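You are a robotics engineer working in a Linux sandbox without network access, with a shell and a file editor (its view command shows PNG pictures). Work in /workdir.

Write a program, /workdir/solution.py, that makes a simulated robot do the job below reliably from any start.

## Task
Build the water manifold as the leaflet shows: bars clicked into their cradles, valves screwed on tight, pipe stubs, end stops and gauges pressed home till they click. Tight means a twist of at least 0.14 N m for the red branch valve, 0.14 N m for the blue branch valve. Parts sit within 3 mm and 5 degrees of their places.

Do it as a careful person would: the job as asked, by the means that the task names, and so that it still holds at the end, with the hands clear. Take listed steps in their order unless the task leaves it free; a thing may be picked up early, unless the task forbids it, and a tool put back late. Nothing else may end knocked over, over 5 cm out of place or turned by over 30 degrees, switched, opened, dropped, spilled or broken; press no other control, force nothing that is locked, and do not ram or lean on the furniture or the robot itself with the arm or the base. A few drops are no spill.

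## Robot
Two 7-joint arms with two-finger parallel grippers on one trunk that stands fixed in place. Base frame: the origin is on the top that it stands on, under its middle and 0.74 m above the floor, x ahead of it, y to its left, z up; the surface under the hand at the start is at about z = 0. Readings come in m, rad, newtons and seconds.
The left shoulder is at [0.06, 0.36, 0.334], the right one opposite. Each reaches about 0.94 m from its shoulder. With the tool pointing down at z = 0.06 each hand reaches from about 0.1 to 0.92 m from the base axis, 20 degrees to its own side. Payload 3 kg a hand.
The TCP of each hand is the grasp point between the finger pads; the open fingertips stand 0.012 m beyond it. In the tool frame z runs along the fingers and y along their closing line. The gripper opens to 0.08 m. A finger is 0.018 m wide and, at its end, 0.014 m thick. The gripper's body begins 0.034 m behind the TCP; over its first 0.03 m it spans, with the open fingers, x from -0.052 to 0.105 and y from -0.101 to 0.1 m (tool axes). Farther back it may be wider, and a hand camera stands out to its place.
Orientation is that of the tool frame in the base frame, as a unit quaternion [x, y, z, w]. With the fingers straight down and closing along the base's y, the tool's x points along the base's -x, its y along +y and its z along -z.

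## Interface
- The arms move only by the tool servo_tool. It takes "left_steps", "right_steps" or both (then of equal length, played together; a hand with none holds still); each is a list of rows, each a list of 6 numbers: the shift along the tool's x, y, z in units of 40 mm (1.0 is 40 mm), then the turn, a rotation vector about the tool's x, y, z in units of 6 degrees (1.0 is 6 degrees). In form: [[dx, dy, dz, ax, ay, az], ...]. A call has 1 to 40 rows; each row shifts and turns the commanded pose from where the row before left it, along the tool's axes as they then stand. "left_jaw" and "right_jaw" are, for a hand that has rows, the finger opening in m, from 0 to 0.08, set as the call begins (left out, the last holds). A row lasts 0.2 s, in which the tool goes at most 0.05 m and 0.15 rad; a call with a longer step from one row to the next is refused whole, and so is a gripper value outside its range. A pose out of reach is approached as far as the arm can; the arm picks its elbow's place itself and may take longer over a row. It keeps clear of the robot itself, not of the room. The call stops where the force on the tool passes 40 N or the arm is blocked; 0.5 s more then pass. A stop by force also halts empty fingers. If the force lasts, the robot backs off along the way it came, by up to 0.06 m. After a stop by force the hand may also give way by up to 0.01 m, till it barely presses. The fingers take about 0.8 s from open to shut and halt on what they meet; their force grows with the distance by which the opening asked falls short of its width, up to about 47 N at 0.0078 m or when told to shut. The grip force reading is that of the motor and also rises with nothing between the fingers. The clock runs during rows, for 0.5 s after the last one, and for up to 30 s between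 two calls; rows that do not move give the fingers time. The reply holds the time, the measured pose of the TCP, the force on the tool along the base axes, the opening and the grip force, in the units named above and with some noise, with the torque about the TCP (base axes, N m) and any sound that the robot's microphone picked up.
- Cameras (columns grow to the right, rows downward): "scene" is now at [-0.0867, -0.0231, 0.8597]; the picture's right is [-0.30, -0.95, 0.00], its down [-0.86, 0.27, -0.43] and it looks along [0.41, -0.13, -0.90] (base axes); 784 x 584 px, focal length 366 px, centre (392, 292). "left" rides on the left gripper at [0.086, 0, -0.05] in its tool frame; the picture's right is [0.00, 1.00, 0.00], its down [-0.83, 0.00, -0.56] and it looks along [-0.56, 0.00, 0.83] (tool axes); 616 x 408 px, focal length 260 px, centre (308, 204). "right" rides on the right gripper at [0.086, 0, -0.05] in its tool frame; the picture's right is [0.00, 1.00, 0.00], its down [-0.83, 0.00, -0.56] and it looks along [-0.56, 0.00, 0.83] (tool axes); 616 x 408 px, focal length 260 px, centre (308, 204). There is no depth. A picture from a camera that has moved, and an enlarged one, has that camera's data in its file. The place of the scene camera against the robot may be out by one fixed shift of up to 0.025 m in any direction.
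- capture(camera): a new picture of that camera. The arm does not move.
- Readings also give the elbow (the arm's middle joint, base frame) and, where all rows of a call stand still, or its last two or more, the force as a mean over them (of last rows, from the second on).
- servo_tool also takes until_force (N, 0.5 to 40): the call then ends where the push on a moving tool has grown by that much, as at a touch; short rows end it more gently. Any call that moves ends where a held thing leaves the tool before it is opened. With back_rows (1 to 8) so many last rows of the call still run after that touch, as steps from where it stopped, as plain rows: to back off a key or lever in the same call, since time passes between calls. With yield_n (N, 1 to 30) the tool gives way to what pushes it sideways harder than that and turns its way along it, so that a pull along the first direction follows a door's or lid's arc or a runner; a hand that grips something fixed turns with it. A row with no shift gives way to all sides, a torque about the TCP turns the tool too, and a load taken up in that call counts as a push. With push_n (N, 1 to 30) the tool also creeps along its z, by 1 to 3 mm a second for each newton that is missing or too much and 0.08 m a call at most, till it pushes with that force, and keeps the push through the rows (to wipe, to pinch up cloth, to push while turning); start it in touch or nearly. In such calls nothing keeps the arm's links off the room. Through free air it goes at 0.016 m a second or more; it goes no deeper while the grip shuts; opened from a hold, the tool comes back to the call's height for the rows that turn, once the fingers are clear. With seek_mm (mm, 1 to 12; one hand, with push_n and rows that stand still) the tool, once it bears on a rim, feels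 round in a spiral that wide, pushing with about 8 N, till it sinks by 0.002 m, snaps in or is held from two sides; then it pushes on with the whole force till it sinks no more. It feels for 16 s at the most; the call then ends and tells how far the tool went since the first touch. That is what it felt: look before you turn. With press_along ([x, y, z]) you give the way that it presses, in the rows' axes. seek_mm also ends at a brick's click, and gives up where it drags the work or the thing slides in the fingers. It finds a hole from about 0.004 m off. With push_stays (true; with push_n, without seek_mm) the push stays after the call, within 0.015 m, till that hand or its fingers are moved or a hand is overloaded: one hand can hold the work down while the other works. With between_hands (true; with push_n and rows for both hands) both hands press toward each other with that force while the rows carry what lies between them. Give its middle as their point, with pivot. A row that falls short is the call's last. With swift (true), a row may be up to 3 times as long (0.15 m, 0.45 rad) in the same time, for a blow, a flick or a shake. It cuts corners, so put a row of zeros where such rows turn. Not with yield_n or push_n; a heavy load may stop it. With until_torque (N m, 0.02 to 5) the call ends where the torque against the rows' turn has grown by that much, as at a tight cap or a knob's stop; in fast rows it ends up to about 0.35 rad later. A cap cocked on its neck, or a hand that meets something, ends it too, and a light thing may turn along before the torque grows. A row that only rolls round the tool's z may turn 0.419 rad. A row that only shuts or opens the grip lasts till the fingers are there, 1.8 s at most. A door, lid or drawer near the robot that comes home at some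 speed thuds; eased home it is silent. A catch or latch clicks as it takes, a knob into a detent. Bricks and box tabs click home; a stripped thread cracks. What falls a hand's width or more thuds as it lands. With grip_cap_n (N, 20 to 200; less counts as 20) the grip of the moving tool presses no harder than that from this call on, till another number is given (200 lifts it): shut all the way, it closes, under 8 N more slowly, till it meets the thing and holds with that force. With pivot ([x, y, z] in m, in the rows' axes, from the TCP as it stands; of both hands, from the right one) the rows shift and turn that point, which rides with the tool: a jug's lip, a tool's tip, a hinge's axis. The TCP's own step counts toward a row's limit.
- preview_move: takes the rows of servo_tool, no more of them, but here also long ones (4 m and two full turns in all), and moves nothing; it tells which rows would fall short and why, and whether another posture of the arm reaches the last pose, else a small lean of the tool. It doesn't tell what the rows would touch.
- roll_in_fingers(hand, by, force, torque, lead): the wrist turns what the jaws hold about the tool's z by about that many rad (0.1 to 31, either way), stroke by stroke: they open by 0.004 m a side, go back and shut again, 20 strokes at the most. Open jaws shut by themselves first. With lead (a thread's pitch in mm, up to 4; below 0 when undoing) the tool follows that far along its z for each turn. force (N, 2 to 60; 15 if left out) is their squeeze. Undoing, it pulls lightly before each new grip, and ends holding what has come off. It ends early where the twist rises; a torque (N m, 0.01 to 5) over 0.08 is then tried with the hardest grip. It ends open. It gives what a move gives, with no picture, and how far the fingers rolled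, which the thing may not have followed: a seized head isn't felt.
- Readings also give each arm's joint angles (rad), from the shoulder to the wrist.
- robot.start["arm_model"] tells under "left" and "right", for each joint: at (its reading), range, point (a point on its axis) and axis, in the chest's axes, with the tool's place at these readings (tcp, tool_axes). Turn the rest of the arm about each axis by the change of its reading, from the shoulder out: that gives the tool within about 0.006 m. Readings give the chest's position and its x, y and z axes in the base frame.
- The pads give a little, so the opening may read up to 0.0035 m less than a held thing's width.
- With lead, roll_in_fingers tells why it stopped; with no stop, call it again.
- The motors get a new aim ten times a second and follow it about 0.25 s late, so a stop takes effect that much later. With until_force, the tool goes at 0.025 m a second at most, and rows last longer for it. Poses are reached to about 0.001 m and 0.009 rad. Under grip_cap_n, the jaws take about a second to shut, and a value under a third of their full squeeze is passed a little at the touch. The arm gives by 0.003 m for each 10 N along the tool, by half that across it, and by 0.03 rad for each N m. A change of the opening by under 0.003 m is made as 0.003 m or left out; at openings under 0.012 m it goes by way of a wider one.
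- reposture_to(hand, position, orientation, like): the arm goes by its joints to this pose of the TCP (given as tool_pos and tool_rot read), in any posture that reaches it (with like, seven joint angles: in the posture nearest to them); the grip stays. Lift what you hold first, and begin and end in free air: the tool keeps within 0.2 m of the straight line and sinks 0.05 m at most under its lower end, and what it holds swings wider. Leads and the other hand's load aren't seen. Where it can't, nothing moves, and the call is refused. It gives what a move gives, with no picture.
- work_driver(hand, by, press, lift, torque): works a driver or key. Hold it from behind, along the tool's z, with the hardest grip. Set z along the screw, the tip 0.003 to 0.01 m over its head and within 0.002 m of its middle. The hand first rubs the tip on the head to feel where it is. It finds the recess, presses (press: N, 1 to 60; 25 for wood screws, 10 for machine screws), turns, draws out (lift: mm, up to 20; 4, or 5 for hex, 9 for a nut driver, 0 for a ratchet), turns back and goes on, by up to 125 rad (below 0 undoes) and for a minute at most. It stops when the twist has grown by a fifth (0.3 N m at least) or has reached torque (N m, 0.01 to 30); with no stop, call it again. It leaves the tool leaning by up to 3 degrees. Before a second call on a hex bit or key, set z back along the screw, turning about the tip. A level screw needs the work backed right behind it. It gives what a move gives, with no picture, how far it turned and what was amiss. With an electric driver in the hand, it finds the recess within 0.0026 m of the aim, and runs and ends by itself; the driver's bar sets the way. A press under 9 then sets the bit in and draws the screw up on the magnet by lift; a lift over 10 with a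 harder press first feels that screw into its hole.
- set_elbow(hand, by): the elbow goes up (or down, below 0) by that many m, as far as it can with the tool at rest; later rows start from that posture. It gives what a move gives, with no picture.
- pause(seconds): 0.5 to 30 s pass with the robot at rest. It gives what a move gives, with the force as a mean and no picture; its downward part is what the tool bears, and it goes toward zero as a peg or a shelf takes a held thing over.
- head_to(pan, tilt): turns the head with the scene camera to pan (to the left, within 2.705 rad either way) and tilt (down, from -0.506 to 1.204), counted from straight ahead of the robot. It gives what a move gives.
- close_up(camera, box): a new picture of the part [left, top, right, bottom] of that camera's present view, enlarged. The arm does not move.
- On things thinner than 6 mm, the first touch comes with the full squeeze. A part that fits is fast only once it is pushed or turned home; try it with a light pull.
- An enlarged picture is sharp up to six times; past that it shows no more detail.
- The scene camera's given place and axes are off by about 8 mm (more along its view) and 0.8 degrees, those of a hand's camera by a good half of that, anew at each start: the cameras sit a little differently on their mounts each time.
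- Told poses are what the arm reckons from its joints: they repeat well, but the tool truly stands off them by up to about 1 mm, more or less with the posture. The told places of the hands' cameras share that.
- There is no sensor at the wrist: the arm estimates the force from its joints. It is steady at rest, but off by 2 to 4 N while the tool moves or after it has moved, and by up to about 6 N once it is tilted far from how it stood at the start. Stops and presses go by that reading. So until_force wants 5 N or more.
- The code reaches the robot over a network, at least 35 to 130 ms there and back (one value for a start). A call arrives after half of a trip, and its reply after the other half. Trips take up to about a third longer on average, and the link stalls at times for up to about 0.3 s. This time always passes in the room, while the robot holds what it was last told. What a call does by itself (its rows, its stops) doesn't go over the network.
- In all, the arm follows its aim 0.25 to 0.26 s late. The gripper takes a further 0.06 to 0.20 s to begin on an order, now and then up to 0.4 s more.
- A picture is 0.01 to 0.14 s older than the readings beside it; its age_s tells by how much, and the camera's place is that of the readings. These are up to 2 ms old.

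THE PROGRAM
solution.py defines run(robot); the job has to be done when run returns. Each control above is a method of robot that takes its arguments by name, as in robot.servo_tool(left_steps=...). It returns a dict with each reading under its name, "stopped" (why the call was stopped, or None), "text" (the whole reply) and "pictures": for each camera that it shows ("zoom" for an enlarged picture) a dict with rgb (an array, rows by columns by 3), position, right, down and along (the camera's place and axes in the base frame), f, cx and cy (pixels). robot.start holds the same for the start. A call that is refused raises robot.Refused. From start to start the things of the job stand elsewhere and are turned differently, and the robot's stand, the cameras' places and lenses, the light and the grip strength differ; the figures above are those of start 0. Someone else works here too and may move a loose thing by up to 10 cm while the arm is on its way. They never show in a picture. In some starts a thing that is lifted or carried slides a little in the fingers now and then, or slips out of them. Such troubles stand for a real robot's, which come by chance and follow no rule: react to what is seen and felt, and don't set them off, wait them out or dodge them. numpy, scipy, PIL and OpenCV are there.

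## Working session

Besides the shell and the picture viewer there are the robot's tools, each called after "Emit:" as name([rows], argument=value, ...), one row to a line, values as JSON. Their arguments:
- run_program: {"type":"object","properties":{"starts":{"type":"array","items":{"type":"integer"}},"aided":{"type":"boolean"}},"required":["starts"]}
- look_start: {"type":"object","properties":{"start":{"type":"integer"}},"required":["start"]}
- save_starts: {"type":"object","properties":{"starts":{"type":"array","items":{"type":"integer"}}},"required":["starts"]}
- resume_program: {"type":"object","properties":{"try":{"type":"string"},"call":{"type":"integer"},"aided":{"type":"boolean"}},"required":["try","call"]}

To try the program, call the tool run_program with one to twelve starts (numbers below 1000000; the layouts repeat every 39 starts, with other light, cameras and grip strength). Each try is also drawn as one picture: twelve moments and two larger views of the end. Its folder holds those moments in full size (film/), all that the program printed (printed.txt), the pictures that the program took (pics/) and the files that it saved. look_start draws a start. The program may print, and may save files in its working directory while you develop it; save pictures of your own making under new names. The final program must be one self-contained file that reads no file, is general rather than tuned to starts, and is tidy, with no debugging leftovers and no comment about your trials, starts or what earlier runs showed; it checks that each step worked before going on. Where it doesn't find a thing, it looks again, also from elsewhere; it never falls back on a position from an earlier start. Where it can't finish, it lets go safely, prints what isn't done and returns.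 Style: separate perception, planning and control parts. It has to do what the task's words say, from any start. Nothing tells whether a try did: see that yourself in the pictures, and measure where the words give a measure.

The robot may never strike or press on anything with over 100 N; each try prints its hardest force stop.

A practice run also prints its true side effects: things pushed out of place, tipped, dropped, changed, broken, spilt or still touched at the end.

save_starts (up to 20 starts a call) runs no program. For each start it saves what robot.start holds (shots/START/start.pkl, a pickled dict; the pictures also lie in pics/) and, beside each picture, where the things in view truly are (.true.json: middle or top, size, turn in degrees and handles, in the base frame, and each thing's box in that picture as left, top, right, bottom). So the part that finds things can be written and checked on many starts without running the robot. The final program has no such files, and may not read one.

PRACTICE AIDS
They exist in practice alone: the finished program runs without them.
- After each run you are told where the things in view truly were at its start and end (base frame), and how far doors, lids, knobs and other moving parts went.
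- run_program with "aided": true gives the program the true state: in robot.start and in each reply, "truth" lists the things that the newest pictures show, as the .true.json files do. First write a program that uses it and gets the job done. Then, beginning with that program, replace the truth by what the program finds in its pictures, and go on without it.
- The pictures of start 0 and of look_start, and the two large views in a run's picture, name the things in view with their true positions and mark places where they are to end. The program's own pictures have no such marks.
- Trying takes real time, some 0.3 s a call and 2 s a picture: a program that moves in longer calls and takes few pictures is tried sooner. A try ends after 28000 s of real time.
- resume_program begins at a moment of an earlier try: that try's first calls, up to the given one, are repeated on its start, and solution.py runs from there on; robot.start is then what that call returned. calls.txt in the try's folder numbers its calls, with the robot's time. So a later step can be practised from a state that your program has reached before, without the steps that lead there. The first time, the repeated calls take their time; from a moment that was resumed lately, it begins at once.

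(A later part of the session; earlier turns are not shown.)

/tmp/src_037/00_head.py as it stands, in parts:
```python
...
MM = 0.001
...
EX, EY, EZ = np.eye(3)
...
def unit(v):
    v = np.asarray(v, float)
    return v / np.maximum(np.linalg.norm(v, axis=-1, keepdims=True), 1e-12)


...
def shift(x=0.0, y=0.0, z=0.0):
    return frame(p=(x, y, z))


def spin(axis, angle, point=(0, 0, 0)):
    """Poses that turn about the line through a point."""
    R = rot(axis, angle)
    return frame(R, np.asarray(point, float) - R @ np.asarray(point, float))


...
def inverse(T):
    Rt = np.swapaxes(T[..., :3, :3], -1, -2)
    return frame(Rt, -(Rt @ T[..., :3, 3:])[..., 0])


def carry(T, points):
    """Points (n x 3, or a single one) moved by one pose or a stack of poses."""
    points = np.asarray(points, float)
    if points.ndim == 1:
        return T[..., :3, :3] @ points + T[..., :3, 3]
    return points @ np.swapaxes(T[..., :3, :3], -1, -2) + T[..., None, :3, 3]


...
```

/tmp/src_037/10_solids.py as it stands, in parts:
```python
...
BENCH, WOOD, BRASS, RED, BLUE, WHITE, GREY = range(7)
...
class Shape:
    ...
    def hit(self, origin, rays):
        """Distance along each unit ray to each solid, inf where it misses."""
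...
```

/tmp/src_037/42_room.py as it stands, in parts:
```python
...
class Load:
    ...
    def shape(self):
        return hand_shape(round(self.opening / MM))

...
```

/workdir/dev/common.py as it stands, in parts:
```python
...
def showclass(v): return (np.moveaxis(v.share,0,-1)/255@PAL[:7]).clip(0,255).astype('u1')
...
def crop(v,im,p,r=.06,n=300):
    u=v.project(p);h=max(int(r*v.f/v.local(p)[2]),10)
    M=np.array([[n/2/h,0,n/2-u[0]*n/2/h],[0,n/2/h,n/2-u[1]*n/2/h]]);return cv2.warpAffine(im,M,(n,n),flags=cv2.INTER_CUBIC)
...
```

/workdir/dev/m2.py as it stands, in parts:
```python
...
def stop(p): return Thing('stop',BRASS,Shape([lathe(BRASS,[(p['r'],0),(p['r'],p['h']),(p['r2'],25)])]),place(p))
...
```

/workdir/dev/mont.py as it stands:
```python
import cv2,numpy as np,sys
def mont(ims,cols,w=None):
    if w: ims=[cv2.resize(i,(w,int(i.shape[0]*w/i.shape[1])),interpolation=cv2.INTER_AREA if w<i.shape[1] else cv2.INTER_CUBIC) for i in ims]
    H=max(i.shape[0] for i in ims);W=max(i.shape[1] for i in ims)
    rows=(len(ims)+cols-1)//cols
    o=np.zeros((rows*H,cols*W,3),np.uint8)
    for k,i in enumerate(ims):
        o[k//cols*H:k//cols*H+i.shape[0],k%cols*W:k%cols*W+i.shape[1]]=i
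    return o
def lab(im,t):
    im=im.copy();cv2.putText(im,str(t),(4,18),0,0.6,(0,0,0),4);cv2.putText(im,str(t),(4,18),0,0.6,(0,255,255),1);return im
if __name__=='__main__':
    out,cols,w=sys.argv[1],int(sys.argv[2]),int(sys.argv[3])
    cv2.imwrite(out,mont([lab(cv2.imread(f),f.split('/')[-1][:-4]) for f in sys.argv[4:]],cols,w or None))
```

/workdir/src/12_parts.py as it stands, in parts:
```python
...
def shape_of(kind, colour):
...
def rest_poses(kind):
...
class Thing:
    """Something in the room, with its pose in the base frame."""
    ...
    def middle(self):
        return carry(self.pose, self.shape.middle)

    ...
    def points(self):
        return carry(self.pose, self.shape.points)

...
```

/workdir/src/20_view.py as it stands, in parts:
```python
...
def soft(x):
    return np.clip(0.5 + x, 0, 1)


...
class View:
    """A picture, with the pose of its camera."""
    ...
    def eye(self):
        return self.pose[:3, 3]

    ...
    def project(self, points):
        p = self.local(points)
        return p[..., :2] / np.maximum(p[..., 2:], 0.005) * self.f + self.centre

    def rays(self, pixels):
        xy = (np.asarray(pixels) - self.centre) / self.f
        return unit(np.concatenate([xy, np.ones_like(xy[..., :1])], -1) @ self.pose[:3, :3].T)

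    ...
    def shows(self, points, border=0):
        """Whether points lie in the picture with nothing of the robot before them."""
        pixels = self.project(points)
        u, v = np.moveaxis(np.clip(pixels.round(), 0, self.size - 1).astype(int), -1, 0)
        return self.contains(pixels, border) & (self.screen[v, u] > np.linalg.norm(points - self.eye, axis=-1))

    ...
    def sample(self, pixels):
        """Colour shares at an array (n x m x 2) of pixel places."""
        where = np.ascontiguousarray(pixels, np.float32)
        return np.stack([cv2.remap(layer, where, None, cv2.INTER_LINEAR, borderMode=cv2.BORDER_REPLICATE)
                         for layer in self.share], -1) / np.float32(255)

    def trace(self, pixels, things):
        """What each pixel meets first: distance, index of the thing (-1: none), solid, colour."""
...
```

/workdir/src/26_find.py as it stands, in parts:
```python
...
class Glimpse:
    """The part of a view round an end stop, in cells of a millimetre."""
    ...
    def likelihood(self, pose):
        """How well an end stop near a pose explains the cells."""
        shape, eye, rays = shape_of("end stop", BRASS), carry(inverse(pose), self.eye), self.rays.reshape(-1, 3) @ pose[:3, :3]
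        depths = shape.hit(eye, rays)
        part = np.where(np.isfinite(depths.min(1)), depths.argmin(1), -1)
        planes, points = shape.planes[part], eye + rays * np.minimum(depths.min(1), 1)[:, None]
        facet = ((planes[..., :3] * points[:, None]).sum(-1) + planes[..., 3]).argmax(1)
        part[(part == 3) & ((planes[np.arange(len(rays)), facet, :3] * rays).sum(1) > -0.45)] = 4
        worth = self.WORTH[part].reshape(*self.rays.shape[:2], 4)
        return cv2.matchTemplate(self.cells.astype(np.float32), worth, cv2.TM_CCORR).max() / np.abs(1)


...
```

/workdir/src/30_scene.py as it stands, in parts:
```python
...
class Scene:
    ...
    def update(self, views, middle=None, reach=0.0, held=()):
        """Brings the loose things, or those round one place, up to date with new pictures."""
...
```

```bash
cd /workdir && cat dev/common.py dev/es_data2.py dev/t_upd.py dev/x_drop.py dev/mkt.sh; ls dev v
```

```text
import sys,glob,json,pickle,time,os
sys.path.insert(0,'/workdir/dev')
from mont import mont,lab
for _f in sorted(glob.glob('/workdir/src/*.py')): exec(compile(open(_f).read(),_f,'exec'))
def loadpic(f):
    f=f.rsplit('.',1)[0] if f.endswith(('.png','.json')) else f
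    d=json.load(open(f+'.json'))
    d={k:(np.array(v) if isinstance(v,list) else v) for k,v in d.items()}
    d['rgb']=np.ascontiguousarray(cv2.imread(f+'.png')[...,::-1]);return d
PAL=np.array([[60,90,60],[110,150,190],[0,220,255],[0,0,255],[255,60,0],[255,255,255],[110,110,110],[255,0,255]],float)
def showclass(v): return (np.moveaxis(v.share,0,-1)/255@PAL[:7]).clip(0,255).astype('u1')
def overlay(v,things,im=None,others=None,col=(0,255,0),k=1):
    im=np.ascontiguousarray(v.rgb[...,::-1]) if im is None else im
    if k!=1 and im.shape[1]==v.size[0]: im=cv2.resize(im,None,fx=k,fy=k,interpolation=cv2.INTER_CUBIC)
    for t in things:
        P,n,i=outline(v,t,others or things,count=900)
        for u in (v.project(P)+.5)*k-.5: im[int(round(u[1])),int(round(u[0]))]=col
    return im
def wire(v,things,im=None,col=(255,0,255),k=1):
    im=np.ascontiguousarray(v.rgb[...,::-1]) if im is None else im
    if k!=1 and im.shape[1]==v.size[0]: im=cv2.resize(im,None,fx=k,fy=k,interpolation=cv2.INTER_CUBIC)
    for t in things:
        for s in t.shape.solids:
            c=carry(t.pose,s.corners)
            if v.local(c)[:,2].min()<0.005: continue
            u=cv2.convexHull(((v.project(c)+.5)*k-.5).astype('f4'))
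            cv2.polylines(im,[(u*16).astype('i4')],True,col,1,cv2.LINE_AA,4)
    return im
def load_survey(d):
    D=pickle.load(open(d+'/survey.pkl','rb'))
    shots={h:[[Shot(dict(p,rgb=cv2.imdecode(p['rgb'],1)),o,b) for p,o,b in l] for l in D['shots'][h]] for h in HANDS}
    cams={}
    for h in HANDS:
        c=Camera.__new__(Camera);c.on_tool=D['on_tool'][h];c.mount=np.eye(4);c.cast=0.;cams[h]=c
    return D,shots,cams
def truth_of(s):
    out=[]
    for f in glob.glob('/workdir/shots/%d/pics/*.true.json'%(s%39)):
        for t in json.load(open(f))['things']:
            if not any(u['name']==t['name'] and np.linalg.norm(np.subtract(u['centre'],t['centre']))<0.005 for u in out): out.append(t)
    return out
def kind_of(name):
    w=name.split();return {'bar':'bar','valve':'valve','stub':w[0]+' stub','stop':'end stop','gauge':'gauge','holder':'rack'}.get(w[-1])
def draw(things,k=500):
    im=np.zeros((int(.95*k),int(1.9*k),3),'u1');f=lambda p:np.c_[(0.95-p[:,1])*k,(0.82-p[:,0])*k]
    for t in things:
        for s in t.shape.solids:
            cv2.polylines(im,[(cv2.convexHull(f(carry(t.pose,s.corners)).astype('f4'))*16).astype('i4')],True,PAL[s.colour].tolist(),1,cv2.LINE_AA,4)
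    return im
def load_scene(f,s):
    start=pickle.load(open('/workdir/shots/%d/start.pkl'%(s%39),'rb'));arms={h:Arm(start,h) for h in HANDS}
    sc=Scene([a.foot for a in arms.values()]);sc.unseen=[]
    for t in [Thing(*t) for t in pickle.load(open(f,'rb'))]:
        if t.kind=='board': sc.set_board(t)
        elif t.kind=='leaflet': sc.fixed.append(t)
        elif t.kind not in('mast','arm foot'): sc.loose.append(t)
    return arms,sc
np.set_printoptions(precision=3,suppress=True,linewidth=200)
def picture_of(d,nums):
    fs=sorted(glob.glob(d+'/pics/*.png'),key=lambda f:int(f.split('/')[-1].split('_')[0]))[3:];ps=[loadpic(fs[n]) for n in nums]
    if len(ps)==4: return {**ps[0],'rgb':np.vstack([np.hstack([ps[0]['rgb'],ps[1]['rgb']]),np.hstack([ps[2]['rgb'],ps[3]['rgb']])])}
    return ps[0]
def told(p): return frame(Rotation.from_matrix(np.transpose([p['right'],p['down'],p['along']])).as_matrix(),p['position'])
def calls(d):
    out=[];f=open(d+'/calls.pkl','rb')
    while 1:
        try: out.append(pickle.load(f))
        except Exception: return out
def view_of(d,spec):
    nums,mount,cast,fingers,balls=spec;cast=np.array([-.6,-.66])*cast if np.isscalar(cast) else cast;p=picture_of(d,nums);v=View(p,told(p)@mount if mount[2,2]>.9 else mount,cast);v.mask_robot(fingers,balls);return v
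def crop(v,im,p,r=.06,n=300):
    u=v.project(p);h=max(int(r*v.f/v.local(p)[2]),10)
    M=np.array([[n/2/h,0,n/2-u[0]*n/2/h],[0,n/2/h,n/2-u[1]*n/2/h]]);return cv2.warpAffine(im,M,(n,n),flags=cv2.INTER_CUBIC)
def dumps(d):
    out=[];f=open(d+'/dump.pkl','rb')
    while 1:
        try: out.append(pickle.load(f))
        except Exception: return out
PARKED=PARKS[0]
def mid_scene(things,s):
    """A scene from dumped things; those at their places count as mounted."""
    pickle.dump(things,open('/tmp/_s%d.pkl'%os.getpid(),'wb'));arms,sc=load_scene('/tmp/_s%d.pkl'%os.getpid(),s);places=leaflet_steps(sc.board)
    for p in places:
        t=next((t for t in sc.loose if t.kind==p.part.kind and np.allclose(t.pose,p.part.pose,atol=1e-6)),None)
        if t: sc.loose.remove(t);sc.mounted.append(p.part);p.done=True
    return arms,sc,places
from common import *
# cache of small views round end stops: (label, name, middle, floor pose, [views], others)
import copy
out=[]
def small(v,p):
    u=v.project(p);h=int(.06*v.f/v.local(p)[2])+8;x0,y0=np.maximum(u.astype(int)-h,0);x1,y1=u.astype(int)+h
    w=copy.copy(v);w.rgb=v.rgb[y0:y1,x0:x1].copy();w.share=v.share[:,y0:y1,x0:x1].copy();w.screen=v.screen[y0:y1,x0:x1].copy();w.centre=v.centre-(x0,y0);w.size=np.array(w.rgb.shape[1::-1]);return w.__dict__
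def add(label,name,d,specs,things,p,views=None):
    T=[Thing(*t) for t in things];t=min([t for t in T if t.kind=='end stop'],key=lambda t:np.linalg.norm(t.middle-p));views=views or [view_of(d,s) for s in specs]
    vs=[small(v,t.middle) for v in views if v.shows(t.middle[None],8)[0] and v.true_to_colour(t)]
    if vs: out.append((label,name,t.pose,vs,[(o.kind,o.colour,o.pose) for o in T if o is not t and np.linalg.norm(o.middle-p)<.15+o.shape.radius]))
for k,e in enumerate(pickle.load(open('/workdir/v/es_data.pkl','rb'))):
    if k in (4,9,13,18): continue
    p=Thing('end stop',BRASS,e['pose']).middle;label='up' if k in(7,12) else 'side'
    add(label,'%d far3'%k,e['d'],e['far'],e['things'],p)
    for j,s in enumerate(e['far']): add(label,'%d far%d.'%(k,j),e['d'],[s],e['things'],p)
    for j,s in enumerate(e['near']): add(label,'%d near%d'%(k,j),e['d'],s[:1],e['things'],p)
for s,ns,label,p in ((43,(2548,2613),'down',(383,44,12)),(49,(2080,2139,2198),'side',(393,86,12))):
    d='/workdir/runs/037_start%d'%s;R=[r for r in dumps(d) if r[0]=='update'];last=R[-1][3]
    for r in R:
        if r[1] in ns+(2537 if s==43 else 2074,): add(label,'%d %d'%(s,r[1]),d,r[2],last if s==43 else [x for x in R if x[1]==2139][0][3],np.array(p)*MM)
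for d in sorted(glob.glob('/workdir/runs/037_start*')+glob.glob('/workdir/runs/036_start[13][4-9]')):
    R=[r for r in dumps(d) if r[0]=='update']
    if len(R)<2: continue
    first=[Thing(*t).middle for t in R[1][3] if t[0]=='end stop'];views=[view_of(d,s) for s in R[0][2]]
    for j,p in enumerate(first):
        add('up','%s survey%d'%(d[-11:],j),d,None,R[1][3],p,views)
        for i,v in enumerate(views[::2]): add('up','%s sv%d.%d'%(d[-11:],j,i),d,None,R[1][3],p,[v])
        for r in R[1:]:
            if r[4] and np.linalg.norm(r[4][0]-p)<.005: add('up','%s near%d'%(d[-11:],r[1]),d,r[2],r[3],p);break
pickle.dump(out,open('/workdir/v/es2.pkl','wb'));print(Counter(o[0] for o in out))
from common import *
# t_upd.py RUN START n...: repeat Scene.update on dumps, print the loose things that change
def redo(d,rec,s):
    tag,n,specs,things,extra=rec;arms,sc,places=mid_scene(things,s);views=[view_of(d,x) for x in specs];before={t:t.pose for t in sc.loose};t0=time.time()
    (sc.update if tag=='update' else sc.add_strays)(views,*extra)
    f=lambda t:'%s %s ax %s'%(t,(t.middle*1e3).round(),t.axis.round(2))
    ch=[f(t) for t in sc.loose if t in before and (gap(t.pose,before[t])[0]>.004 or t.axis@before[t][:3,2]<.998)]
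    print(d[-11:],tag,n,len(views),'%.1fs'%(time.time()-t0),'new',[f(t) for t in sc.loose if t not in before],'gone',[f(t) for t in before if t not in sc.loose],'changed',ch,flush=True)
    return sc,views
if __name__=='__main__':
  d='/workdir/runs/%s_start%s'%(sys.argv[1],sys.argv[2])
  for rec in dumps(d):
    if rec[0]!='hold' and rec[1] in map(int,sys.argv[3:]): redo(d,rec,int(sys.argv[2]))


def _work(self):
    self.pilot.survey();rng=np.random.default_rng(1);f=self.fitter;sc=self.scene
    for k,thing in enumerate([t for t in sc.loose if t.kind=='end stop']+[t for t in sc.loose if t.kind=='gauge'][:1]):
        try:
            move=thing in sc.loose and self.planner.first_of([(thing,None,1)])
            if not move or move.way!='carry': continue
            tool=f.approach(move)
            if tool is None: continue
            f.take(move,tool);f.bring(move.drop);h=move.hand
            self.body.glide(h,raised(self.body.aims[h],[.02,.08,.05,.11,.05][k])@spin(EY,[45,25,40,30,35][k]*DEG),still=1)
            self.body.stay(h,jaw=.07);f.move=None;where=move.target[:3,3];f.lift(h,.05)
            views=list(itertools.islice(self.pilot.views_over(where),3));before=list(sc.loose)
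            sc.update(views,where,.22)
            new=[t for t in sc.loose if t not in before and np.linalg.norm(t.middle-where)<.3]
            if not new: _log('NOT FOUND');continue
            t=new[0];_dump('far',views,sc.things,(t.kind,t.pose))
            for yaw in rng.uniform(0,2)+np.arange(3)*2.1:
                tools=frame(pointing_down(yaw+np.array([0,.3,-.3]))@rot(EY,rng.choice([0,0,40,-25])*DEG),t.middle+.075*EZ)
                if self.pilot.reach(h,tools):
                    self.body.set_jaws(h,.038);_dump('near',self.pilot.look(h,close=True),sc.things,(t.kind,t.pose))
        except Setback as e: self.recover(move.hand,e)
Job.work=_work
#!/bin/bash
# traced build; optional extra file
cd /workdir; cat src/*.py dev/trace.py $1 > solution.py; python3 -m pyflakes solution.py 2>/dev/null | head; python3 -c "import ast;ast.parse(open('solution.py').read())"
dev:
cl.py
colstat.py
common.py
e1.py
e2.py
e3.py
e4.py
e5.py
e6.py
e7.py
ed.py
es_data.py
es_data2.py
lg.py
lib0.py
lim.py
m1.py
m2.py
m3.py
m4.py
measure.py
mk.sh
mkt.sh
mont.py
ortho.py
p1.py
p2.py
p3.py
p4.py
q1.py
q2.py
q3.py
q4.py
show.py
sumry.py
t_33.py
t_ap.py
t_ap2.py
t_ap3.py
t_ap4.py
t_balls.py
t_bar.py
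t_bar2.py
t_c.py
t_cal.py
t_cls.py
t_col.py
t_dbg.py
t_dbg2.py
t_es.py
t_es2.py
t_es3.py
t_find.py
t_fing.py
t_fing2.py
t_hb.py
t_hold.py
t_kin.py
t_plan.py
t_pr.py
t_press.py
t_rack.py
t_rk.py
t_rs.py
t_slow.py
t_sq.py
t_stub.py
t_sur.py
t_tight.py
t_up.py
t_upd.py
t_vh.py
t_why.py
t_x.py
t_yaw.py
tab.py
trace.py
x0.py
x1.py
x2.py
x3.py
x4.py
x_drop.py

v:
a.jpg
a.png
a.txt
ap.png
ap1.png
b.png
b.txt
bar2.txt
bound.pkl
c.png
cal_032_0.pkl
cal_032_1.pkl
cal_032_4.pkl
col.pkl
d.png
es2.pkl
es_data.pkl
fing.pkl
m.png
m1.png
m13.png
m9.png
o.txt
o1.txt
o2.txt
sc0.png
sc1.png
scene0.pkl
scene1.pkl
scene10.pkl
scene11.pkl
scene12.pkl
scene13.pkl
scene15.pkl
scene16.pkl
scene17.pkl
scene18.pkl
scene19.pkl
scene2.pkl
scene20.pkl
scene21.pkl
scene22.pkl
scene24.pkl
scene25.pkl
scene26.pkl
scene3.pkl
scene31.pkl
scene35.pkl
scene4.pkl
scene5.pkl
scene6.pkl
scene7.pkl
scene8.pkl
scene9.pkl
```

```bash
cd /workdir && sed -i 's|.max() / np.abs(1)|.max()|' src/26_find.py && cat > dev/t_es4.py <<'EOF'
from common import *
D=pickle.load(open('/workdir/v/es2.pkl','rb'))
def mk(d):
    v=View.__new__(View);v.__dict__.update(d);return v
res=[]
t0=time.time()
for label,name,pose,vs,others in D:
    views=[mk(d) for d in vs];O=[Thing(*o) for o in others];stop=Thing('end stop',BRASS,pose)
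    G=[Glimpse(v,stop.middle,O) for v in views];floor=stop.points[:,2].min()
    rests=rest_poses('end stop')
    S=[np.array([[g.likelihood(shift(*stop.middle[:2],floor)@spin(EZ,y)@r.pose) for g in G] for y in r.yaws]) for r in rests]
    tot=[s.sum(1) for s in S];n=len(G)
    res.append((label,name,n,tot[0][0]/n,tot[1][0]/n,tot[2].max()/n,np.degrees(rests[2].yaws[tot[2].argmax()]),tot[2][(tot[2].argmax()+9)%18]/n))
print(time.time()-t0)
pickle.dump(res,open('/tmp/res.pkl','wb'))
for lab_ in('up','side','down'):
    R=[r for r in res if r[0]==lab_];d=np.array([r[5]-r[3] for r in R]);print(lab_,len(R),'side-up pct',np.percentile(d,[0,2,5,25,50,75,95,98,100]).round(),'best',np.percentile([max(r[3:6]) for r in R],[0,2,10,50,100]).round(),'down-up',np.percentile([r[4]-r[3] for r in R],[0,50,95,100]).round())
for r in res:
    g=('up','down','side')[np.argmax(r[3:6])]
    if g!=r[0]: print(r[0],g,r[1],r[2],np.round(r[3:]))
EOF
timeout 550 python3 dev/t_es4.py
```

```text
204.74579858779907
up 312 side-up pct [-131.  -84.  -80.  -62.  -31.   25.  182.  256.  332.] best [-518.  357.  412.  480.  788.] down-up [-452. -310. -223.  266.]
side 149 side-up pct [-31.  -3.  17.  46.  68. 114. 190. 203. 250.] best [133. 275. 316. 410. 571.] down-up [-326. -239. -160.  -85.]
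down 3 side-up pct [-79. -77. -73. -49. -19. -14.  -9.  -9.  -8.] best [479. 481. 486. 513. 554.] down-up [353. 358. 465. 476.]
side up 0 far2. 1 [275.  66. 256.  60. 199.]
side up 2 far2. 1 [326.  94. 310.  40. 272.]
up side 7 near0 1 [457. 146. 461. 240. 294.]
up side 7 near1 1 [  68. -116.  357.  180.   20.]
up side 7 near2 1 [386.  96. 390.  60. 277.]
up side 12 near0 1 [371. 116. 388. 280. 264.]
up side 12 near2 1 [408. 130. 414.  60. 282.]
side up 14 far1. 1 [389. 120. 358.   0. 162.]
side up 24 far2. 1 [395. 115. 393.   0. 258.]
up down 036_start14 sv0.0 1 [348. 553. 363. 220. 340.]
up side 036_start14 sv0.3 1 [392.  84. 435. 320. 278.]
up side 036_start14 sv0.4 1 [347. -75. 606.  40. 318.]
up side 036_start14 near1566 1 [425. 111. 429. 220. 267.]
up side 036_start14 sv1.0 1 [464.  77. 519.  40. 359.]
up side 036_start14 sv1.2 1 [452.  17. 564.  60. 419.]
up side 036_start14 near1611 1 [419. 105. 430. 260. 280.]
up side 036_start14 sv3.4 1 [455.  26. 589.  20. 412.]
up side 036_start16 sv0.0 1 [352. 269. 383. 300. 193.]
up side 036_start16 sv0.3 1 [292.  24. 438. 120. 204.]
up side 036_start16 sv0.4 1 [376.  -3. 566.  40. 301.]
up side 036_start16 sv1.0 1 [474. 111. 513.  20. 405.]
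up side 036_start16 sv2.0 1 [492. 142. 541.  40. 396.]
up side 036_start19 near1602 1 [259.  10. 325. 160. 155.]
up side 036_start19 sv1.0 1 [377. -13. 550.  40. 323.]
up side 036_start19 sv1.2 1 [436.   3. 563. 340. 407.]
up side 036_start19 near1747 1 [-581. -599. -516.  200. -616.]
up side 036_start19 near1654 1 [349.  89. 380.   0. 273.]
up side 036_start34 sv0.0 1 [453. 103. 481.  20. 358.]
up side 036_start34 sv0.2 1 [389. -18. 569. 340. 316.]
up side 036_start34 sv0.3 1 [346.  24. 493.  80. 280.]
up side 036_start34 sv1.0 1 [406.  39. 529. 300. 311.]
up side 036_start34 sv2.3 1 [316. -55. 582. 100. 250.]
up side 036_start34 sv3.4 1 [397.  72. 451.  40. 294.]
up side 036_start35 sv0.0 1 [368.  10. 496. 320. 301.]
up side 036_start35 sv0.3 1 [430. 115. 432. 320. 277.]
up side 036_start35 sv0.4 1 [392.  -5. 557.  40. 312.]
up side 036_start35 near1805 1 [422. 112. 430. 160. 248.]
up side 036_start35 sv1.0 1 [419.  79. 444.  40. 306.]
up side 036_start35 sv1.2 1 [405. -25. 605.  60. 387.]
up side 036_start35 near1850 1 [419. 109. 433. 240. 264.]
up side 036_start35 sv2.4 1 [461.  37. 609.  20. 440.]
up side 036_start38 survey0 6 [449. 126. 451.  80. 349.]
up side 036_start38 sv0.0 1 [435. 119. 514.  40. 338.]
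up side 036_start38 sv0.2 1 [302. -87. 617.  60. 282.]
up side 036_start38 near1548 1 [381. 113. 403.  20. 263.]
up side 036_start38 sv1.4 1 [345. -30. 557.  20. 349.]
up side 036_start38 sv2.2 1 [444. 106. 466. 200. 304.]
up side 036_start38 sv2.4 1 [376. -59. 590.  40. 302.]
up side 036_start38 near1507 1 [350.  78. 369. 320. 242.]
up side 036_start38 sv3.0 1 [437.  83. 515.  60. 328.]
up side 037_start39 sv0.0 1 [418.  68. 504.  40. 319.]
up side 037_start39 sv0.2 1 [ 318. -106.  565.   60.  291.]
up side 037_start39 near1914 1 [260.   9. 310. 140. 143.]
up side 037_start39 survey1 4 [415.  65. 424.  60. 343.]
up side 037_start39 sv1.0 1 [513. 100. 560.  20. 448.]
up side 037_start39 sv2.2 1 [374.  46. 442. 340. 267.]
up side 037_start39 sv2.4 1 [353. -75. 534.  40. 248.]
up side 037_start39 near1868 1 [384.  80. 412. 240. 226.]
up side 037_start40 sv0.0 1 [447.  36. 555. 300. 375.]
up side 037_start40 sv0.4 1 [409.  33. 530.  40. 334.]
up side 037_start40 survey1 5 [462. 126. 468.  60. 351.]
up side 037_start40 sv1.2 1 [345. -73. 603.  60. 309.]
up side 037_start40 survey2 3 [411. 108. 471.  80. 343.]
up side 037_start40 survey3 3 [430. 119. 442. 260. 326.]
up side 037_start41 sv0.0 1 [438.  67. 558. 320. 370.]
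up side 037_start41 sv0.4 1 [395.  46. 529.  60. 312.]
up side 037_start41 near1703 1 [380. 115. 390. 340. 246.]
up side 037_start41 sv1.0 1 [492.  87. 567.  40. 425.]
up side 037_start41 sv2.3 1 [387.  37. 521.  80. 308.]
up side 037_start41 sv3.4 1 [442.  74. 549.  40. 353.]
up side 037_start42 sv0.2 1 [451.  98. 460. 200. 274.]
up side 037_start42 sv0.4 1 [445.  39. 526.  20. 375.]
up side 037_start42 sv1.0 1 [439. 166. 467.  40. 324.]
up side 037_start42 sv2.4 1 [500.  95. 502. 240. 269.]
up down 037_start42 sv3.2 1 [289. 554. 382. 200.  92.]
up side 037_start43 sv0.3 1 [ 238. -129.  570.  100.  226.]
up side 037_start43 sv1.0 1 [327.  -4. 481.  60. 245.]
up side 037_start44 sv0.2 1 [501. 156. 518. 200. 384.]
up side 037_start44 sv0.4 1 [415.  -3. 628.  40. 389.]
up side 037_start44 near1809 1 [359. 108. 371. 180. 209.]
up side 037_start44 sv1.2 1 [486. 154. 510. 340. 356.]
up side 037_start44 sv1.4 1 [455.  86. 560.  40. 332.]
up side 037_start44 sv3.0 1 [398.  28. 572.  40. 307.]
up side 037_start46 sv0.2 1 [464.  96. 489. 200. 315.]
up side 037_start46 sv0.4 1 [375. -27. 578.  20. 343.]
up side 037_start46 sv1.4 1 [469.  55. 575.  20. 403.]
up side 037_start46 sv2.1 1 [431. 129. 452.  20. 310.]
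up side 037_start46 sv2.2 1 [409.  41. 510.  60. 314.]
up side 037_start46 near1645 1 [388. 104. 429. 140. 263.]
up side 037_start49 sv0.2 1 [457.  67. 484. 340. 344.]
up side 037_start49 sv0.4 1 [441.  33. 581.  20. 430.]
up side 037_start49 near1895 1 [-576. -598. -518.   40. -618.]
up side 037_start49 sv1.4 1 [533. 117. 574. 240. 349.]
up side 037_start49 sv2.0 1 [451.  47. 505.  40. 338.]
up side 037_start49 near1963 1 [401. 104. 418. 220. 253.]
up side 037_start50 sv0.0 1 [425.  86. 472.  40. 297.]
up side 037_start50 sv0.2 1 [363. -66. 638.  60. 348.]
up side 037_start50 near1652 1 [400. 119. 418. 280. 264.]
up side 037_start50 sv2.2 1 [441.  81. 467. 200. 284.]
up side 037_start50 sv2.4 1 [431. -12. 577.  20. 379.]
up side 037_start50 sv3.4 1 [441.  19. 600.  20. 418.]
up side 037_start51 sv0.0 1 [418.  37. 518.  20. 347.]
up side 037_start51 near1670 1 [304.  52. 324.  20. 196.]
up side 037_start51 sv1.2 1 [420.  82. 440. 120. 278.]
up side 037_start51 sv1.4 1 [374. -17. 562.  20. 298.]
up side 037_start51 near1618 1 [282.  31. 333. 180. 148.]
up side 037_start51 sv3.4 1 [349.  -2. 533.  20. 287.]
up side 037_start52 sv0.0 1 [432. -12. 605. 300. 373.]
up side 037_start52 sv0.4 1 [476. 110. 527.  20. 401.]
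up side 037_start52 sv1.0 1 [542. 130. 545. 180. 284.]
up side 037_start52 sv1.2 1 [470. 112. 502. 120. 320.]
up side 037_start52 sv1.4 1 [419.  -7. 569.  20. 343.]
```

```bash
cd /workdir && cat > dev/t_es5.py <<'EOF'
from common import *
D=pickle.load(open('/workdir/v/es2.pkl','rb'))
def mk(d):
    v=View.__new__(View);v.__dict__.update(d);return v
names=sys.argv[1].split(',');ims=[]
for label,name,pose,vs,others in D:
    if name in names:
        v=mk(vs[0]);stop=Thing('end stop',BRASS,pose)
        a=crop(v,np.ascontiguousarray(v.rgb[...,::-1]),stop.middle,.028,170);b=crop(v,showclass(v),stop.middle,.028,170)
        im=np.vstack([a,b]);cv2.putText(im,label[0]+' '+name[-14:],(2,12),0,.42,(255,255,255),1);cv2.putText(im,'%.2f'%unit(v.eye-stop.middle)[2],(2,185),0,.42,(255,255,255),1);ims.append(im)
while len(ims)%9: ims.append(0*ims[0])
cv2.imwrite('v/a.png',np.vstack([np.hstack(ims[k:k+9]) for k in range(0,len(ims),9)]))
EOF
python3 dev/t_es5.py "7 near1,7 near0,12 near0,0 far2.,2 far2.,14 far1.,24 far2.,036_start14 sv0.0,036_start14 sv0.4,036_start14 near1566,036_start19 near1602,036_start19 near1747,037_start39 near1914,037_start44 near1809,037_start46 near1645,037_start51 near1618,037_start52 sv1.0,037_start43 sv0.3,0 near0,0 near1,1 near0,2 near1,3 near2,5 near0,6 near1,8 far0.,10 far0."
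```

```text
(no output)
```

View /workdir/v/a.png

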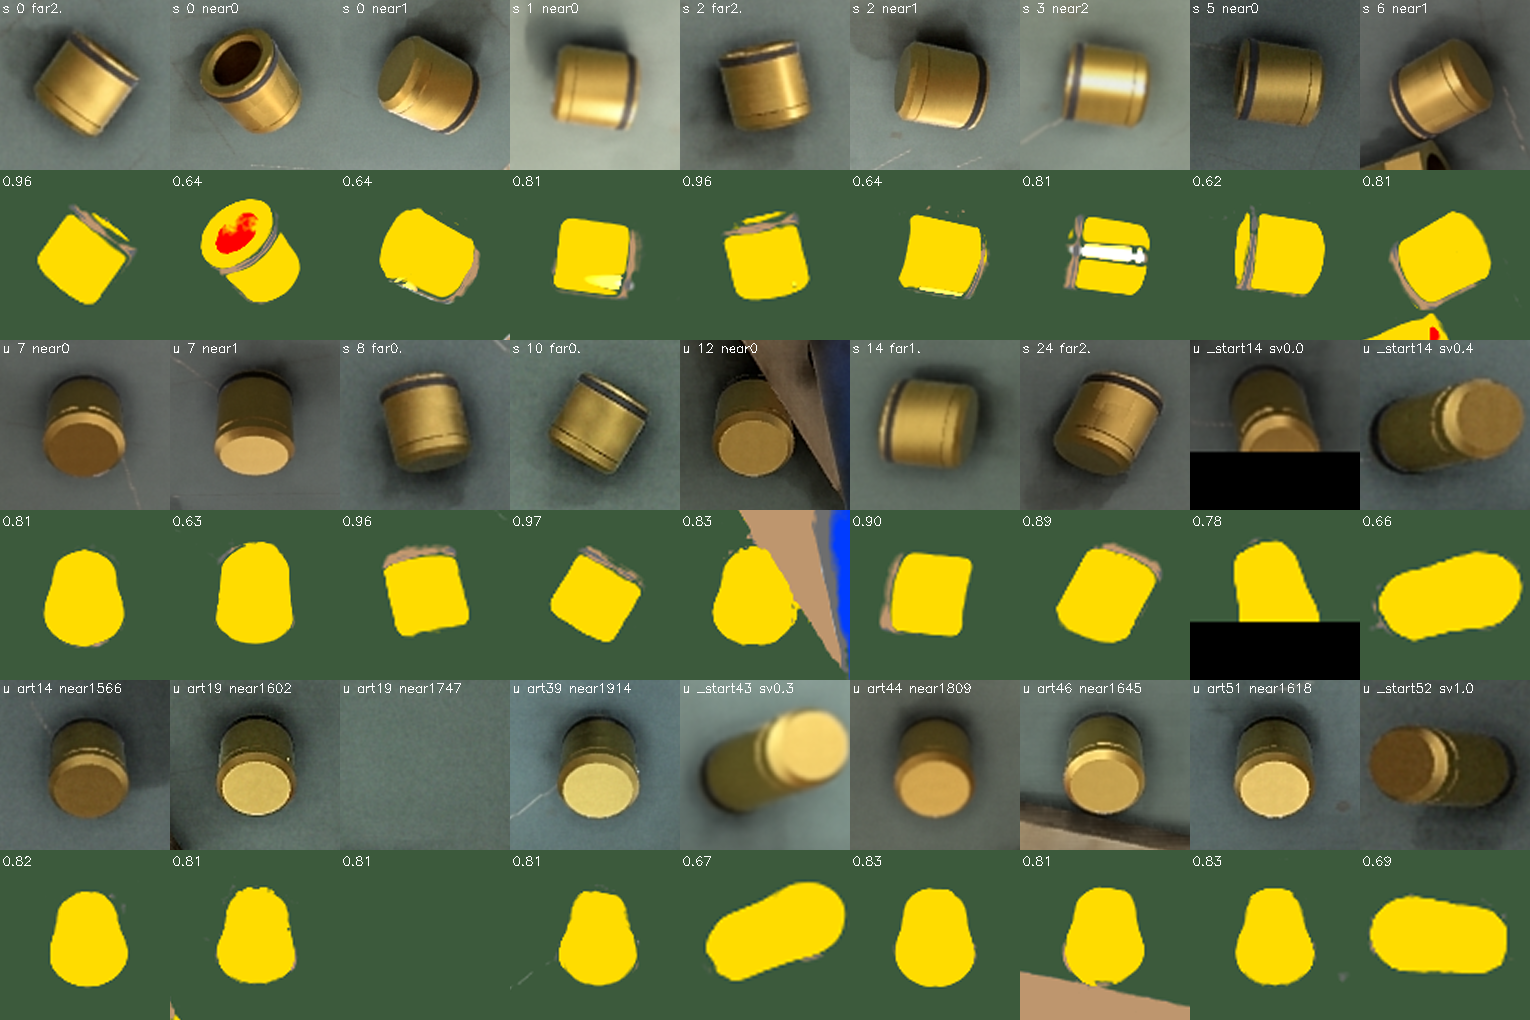

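```bash
cd /workdir && cat > dev/t_es6.py <<'EOF'
from common import *
# cache per view: cell features and part maps of all rivals
D=pickle.load(open('/workdir/v/es2.pkl','rb'))
def mk(d):
    v=View.__new__(View);v.__dict__.update(d);return v
out=[];shape=shape_of('end stop',BRASS);rests=rest_poses('end stop')
for label,name,pose,vs,others in D:
    if name.endswith(('near1747','near1895')): continue
    O=[Thing(*o) for o in others];stop=Thing('end stop',BRASS,pose);middle=stop.middle;floor=stop.points[:,2].min();G=[]
    for view in map(mk,vs):
        across=np.arange(-25,26)*MM
        pts=middle+np.stack(np.meshgrid(across,across),-1)@np.array([unit(np.cross(view.pose[:3,1],unit(middle-view.eye))),unit(np.cross(unit(middle-view.eye),np.cross(view.pose[:3,1],unit(middle-view.eye))))])
        pixels=view.project(pts).astype('f4')
        share=view.sample(pixels);rgb=cv2.remap(view.rgb.astype('f4'),pixels,None,cv2.INTER_LINEAR)
        depth,owner,_,colour=(a.reshape(51,51) for a in view.trace(pixels.reshape(-1,2),O))
        hidden=(depth<np.linalg.norm(middle-view.eye))|(colour==BRASS)|~view.shows(pts)|(rgb.max(-1)==0)
        R=view.rays(pixels[4:-4,4:-4]).reshape(-1,3);maps=[]
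        for r in rests:
            for y in r.yaws:
                P=shift(*middle[:2],floor)@spin(EZ,y)@r.pose;eye=carry(inverse(P),view.eye);rays=R@P[:3,:3]
                depths=shape.hit(eye,rays);part=np.where(np.isfinite(depths.min(1)),depths.argmin(1),-1)
                planes,points=shape.planes[part],eye+rays*np.minimum(depths.min(1),1)[:,None]
                n=planes[np.arange(len(rays)),((planes[...,:3]*points[:,None]).sum(-1)+planes[...,3]).argmax(1),:3]
                up=(rays-2*(n*rays).sum(1,keepdims=True)*n)@P[2,:3]
                maps.append((part.reshape(43,43).astype('i1'),up.reshape(43,43).astype('f2')))
        G.append(dict(share=share.astype('f2'),rgb=rgb.astype('u1'),owner=owner>=0,hidden=hidden,maps=maps,steep=unit(view.eye-middle)[2],px=view.f*MM/np.linalg.norm(view.eye-middle)))
    out.append((label,name,G))
pickle.dump(out,open('/workdir/v/es3.pkl','wb'))
EOF
timeout 570 python3 dev/t_es6.py; ls -la v/es3.pkl
```

```text
-rw-r--r-- 1 agent agent 125430740 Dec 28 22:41 v/es3.pkl
```

```bash
cd /workdir && cat > dev/t_es7.py <<'EOF'
from common import *
D=pickle.load(open('/workdir/v/es3.pkl','rb'))
def cells(g):
    share=g['share'].astype('f4');rgb=g['rgb'].astype('f4');brass=share[...,BRASS];level=rgb[...,0];ok=(brass>=min(brass.max(),.8))
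    bright=np.percentile(level[ok],80)+1
    coloured=np.where(g['owner'],.25*(1-brass),1-brass-share[...,BENCH])
    c=np.stack([brass,coloured,brass*soft((0.62-level/bright)/0.2),brass*soft((0.3-level/bright)/0.1),1+0*brass],-1);c[g['hidden']]=0
    return c.astype('f4')
for _,_,G in D:
    for g in G:
        g['c']=cells(g);g['parts']=[np.where((p==3)|(p==1),np.where(u>0,1,3),np.where(p<0,4,p)) for p,u in g['maps']]
def scores(W,G,grad=False):
    S=np.zeros(20);F=np.zeros((20,)+W.shape)
    for g in G:
        for k,p in enumerate(g['parts']):
            _,s,_,(x,y)=cv2.minMaxLoc(cv2.matchTemplate(g['c'][...,:4].copy(),W[:,:4][p],cv2.TM_CCORR)+cv2.matchTemplate(g['c'][...,4].copy(),W[:,4][p],cv2.TM_CCORR));S[k]+=s
            if grad: F[k]+=np.eye(5)[p.ravel()].T@g['c'][y:y+43,x:x+43].reshape(-1,5)
    return S/len(G),F/len(G)
def report(W,verbose=True):
    res=[(l,n,len(G),scores(W,G)[0]) for l,n,G in D]
    for lab_ in('up','side','down'):
      for multi in (0,1):
        R=[r[3] for r in res if r[0]==lab_ and (r[2]>1)==multi]
        if R: print(lab_,multi,len(R),'side-up',np.percentile([s[2:].max()-s[0] for s in R],[0,2,5,25,50,75,95,98,100]).round(),'best',np.percentile([s.max() for s in R],[0,2,10,50,100]).round(),'down-best',np.percentile([s[1]-max(s[0],s[2:].max()) for s in R],[0,50,95,100]).round())
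    for l,n,c,s in res:
        g=('up','down','side')[min(s.argmax(),2)]
        if g!=l and verbose: print(l,g,n,c,s[:2].round(),s[2:].max().round())
if __name__=='__main__':
    W=np.array([(-.3,1.5,0,0,-.5),(2,.7,-1.2,-1,-1),(1,.7,1,1.5,-1.2),(1.5,.7,.7,-.5,-1),(0,0,0,0,0)],'f4')
    report(W)
EOF
timeout 570 python3 dev/t_es7.py
```

```text
up 0 240 side-up [-115. -100.  -84.  -70.  -56.  -40.  -18.   -6.   68.] best [210. 356. 386. 510. 603.] down-best [-363. -306. -252.  -95.]
up 1 70 side-up [-149. -127. -120. -106.  -93.  -78.  -60.  -38.  -34.] best [268. 384. 420. 487. 545.] down-best [-329. -300. -256. -161.]
side 0 126 side-up [ -8.  10.  27.  74. 105. 139. 194. 228. 246.] best [217. 278. 362. 450. 615.] down-best [-505. -378. -242. -140.]
side 1 23 side-up [ 36.  45.  56.  63.  81. 113. 119. 121. 123.] best [298. 316. 376. 441. 502.] down-best [-406. -354. -278. -252.]
down 0 3 side-up [-66. -65. -65. -63. -60. -52. -46. -45. -45.] best [200. 208. 241. 405. 407.] down-best [148. 179. 193. 195.]
side up 2 near1 1 [369.  96.] 362.0
up side 7 near1 1 [470. 207.] 538.0
up side 036_start14 sv0.0 1 [365. 251.] 380.0
up side 037_start42 sv3.2 1 [165.  78.] 210.0
up side 037_start51 near1618 1 [403. 104.] 428.0
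```

```bash
cd /workdir && cat > dev/t_es8.py <<'EOF'
from t_es7 import *
W0=np.array([(-.3,1.5,0,0,-.5),(2,.7,-1.2,0,-1),(1,.7,1.5,0,-1.2),(1.5,.7,.7,0,-1),(0,0,0,0,0)],'f4');W=W0.copy()
idx={'up':[0],'down':[1],'side':list(range(2,20))};wt={'up':1,'side':2,'down':10};rng=np.random.default_rng(0)
report(W)
for ep in range(4):
    L=0
    for i in rng.permutation(len(D)):
        l,n,G=D[i];S,F=scores(W,G,True);good=max(idx[l],key=lambda k:S[k]);bad=max([k for k in range(20) if k not in idx[l]],key=lambda k:S[k])
        m=S[good]-S[bad];L+=max(0,60-m)
        if m<60: W+=(1.5e-4*wt[l]*(F[good]-F[bad])).astype('f4')
        W+=.002*(W0-W);W[4]=0;W[:,3]=0
    print(ep,L/len(D));
print(W.round(2));report(W)
EOF
timeout 570 python3 dev/t_es8.py
```

```text
up 0 240 side-up [-115. -100.  -84.  -70.  -56.  -40.  -22.  -10.   45.] best [210. 356. 386. 512. 610.] down-best [-360. -304. -252.  -95.]
up 1 70 side-up [-142. -129. -123. -107.  -93.  -79.  -61.  -35.  -33.] best [268. 386. 420. 489. 545.] down-best [-328. -299. -255. -161.]
side 0 126 side-up [ -5.  11.  27.  73.  98. 130. 162. 171. 203.] best [234. 279. 363. 448. 615.] down-best [-505. -365. -241. -140.]
side 1 23 side-up [ 36.  41.  47.  60.  81. 108. 119. 120. 121.] best [298. 316. 377. 442. 514.] down-best [-400. -350. -277. -251.]
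down 0 3 side-up [-66. -65. -65. -63. -60. -53. -48. -47. -46.] best [289. 296. 327. 479. 482.] down-best [219. 252. 256. 256.]
side up 1 near2 1 [402. 156.] 401.0
side up 2 near1 1 [370.  98.] 365.0
up side 036_start14 sv0.0 1 [365. 251.] 380.0
up side 037_start42 sv3.2 1 [165.  78.] 210.0
0 5.336371829430607
1 3.9989189346115306
2 4.011073105056565
3 3.9561096973061387
[[-0.3   1.72  0.04  0.   -0.41]
 [ 2.28  0.65 -1.24  0.   -0.86]
 [ 1.07  0.71  1.55  0.   -1.11]
 [ 1.42  0.64  0.85  0.   -1.07]
 [ 0.    0.    0.    0.    0.  ]]
up 0 240 side-up [-113. -104.  -96.  -85.  -71.  -57.  -31.  -19.   83.] best [285. 472. 533. 659. 767.] down-best [-395. -334. -243. -117.]
up 1 70 side-up [-150. -140. -134. -118.  -99.  -89.  -71.  -54.  -30.] best [348. 514. 566. 630. 694.] down-best [-357. -326. -280. -180.]
side 0 126 side-up [-20.  19.  41.  83. 114. 143. 177. 186. 271.] best [332. 379. 491. 604. 759.] down-best [-575. -404. -255. -171.]
side 1 23 side-up [ 43.  48.  55.  61.  95. 117. 133. 136. 138.] best [408. 433. 509. 584. 659.] down-best [-432. -382. -298. -261.]
down 0 3 side-up [-85. -85. -85. -85. -84. -71. -61. -59. -58.] best [429. 437. 467. 620. 624.] down-best [208. 245. 251. 251.]
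side up 1 near2 1 [536. 254.] 516.0
up side 036_start14 sv0.0 1 [438. 279.] 446.0
up side 037_start42 sv3.2 1 [202.  70.] 285.0
```

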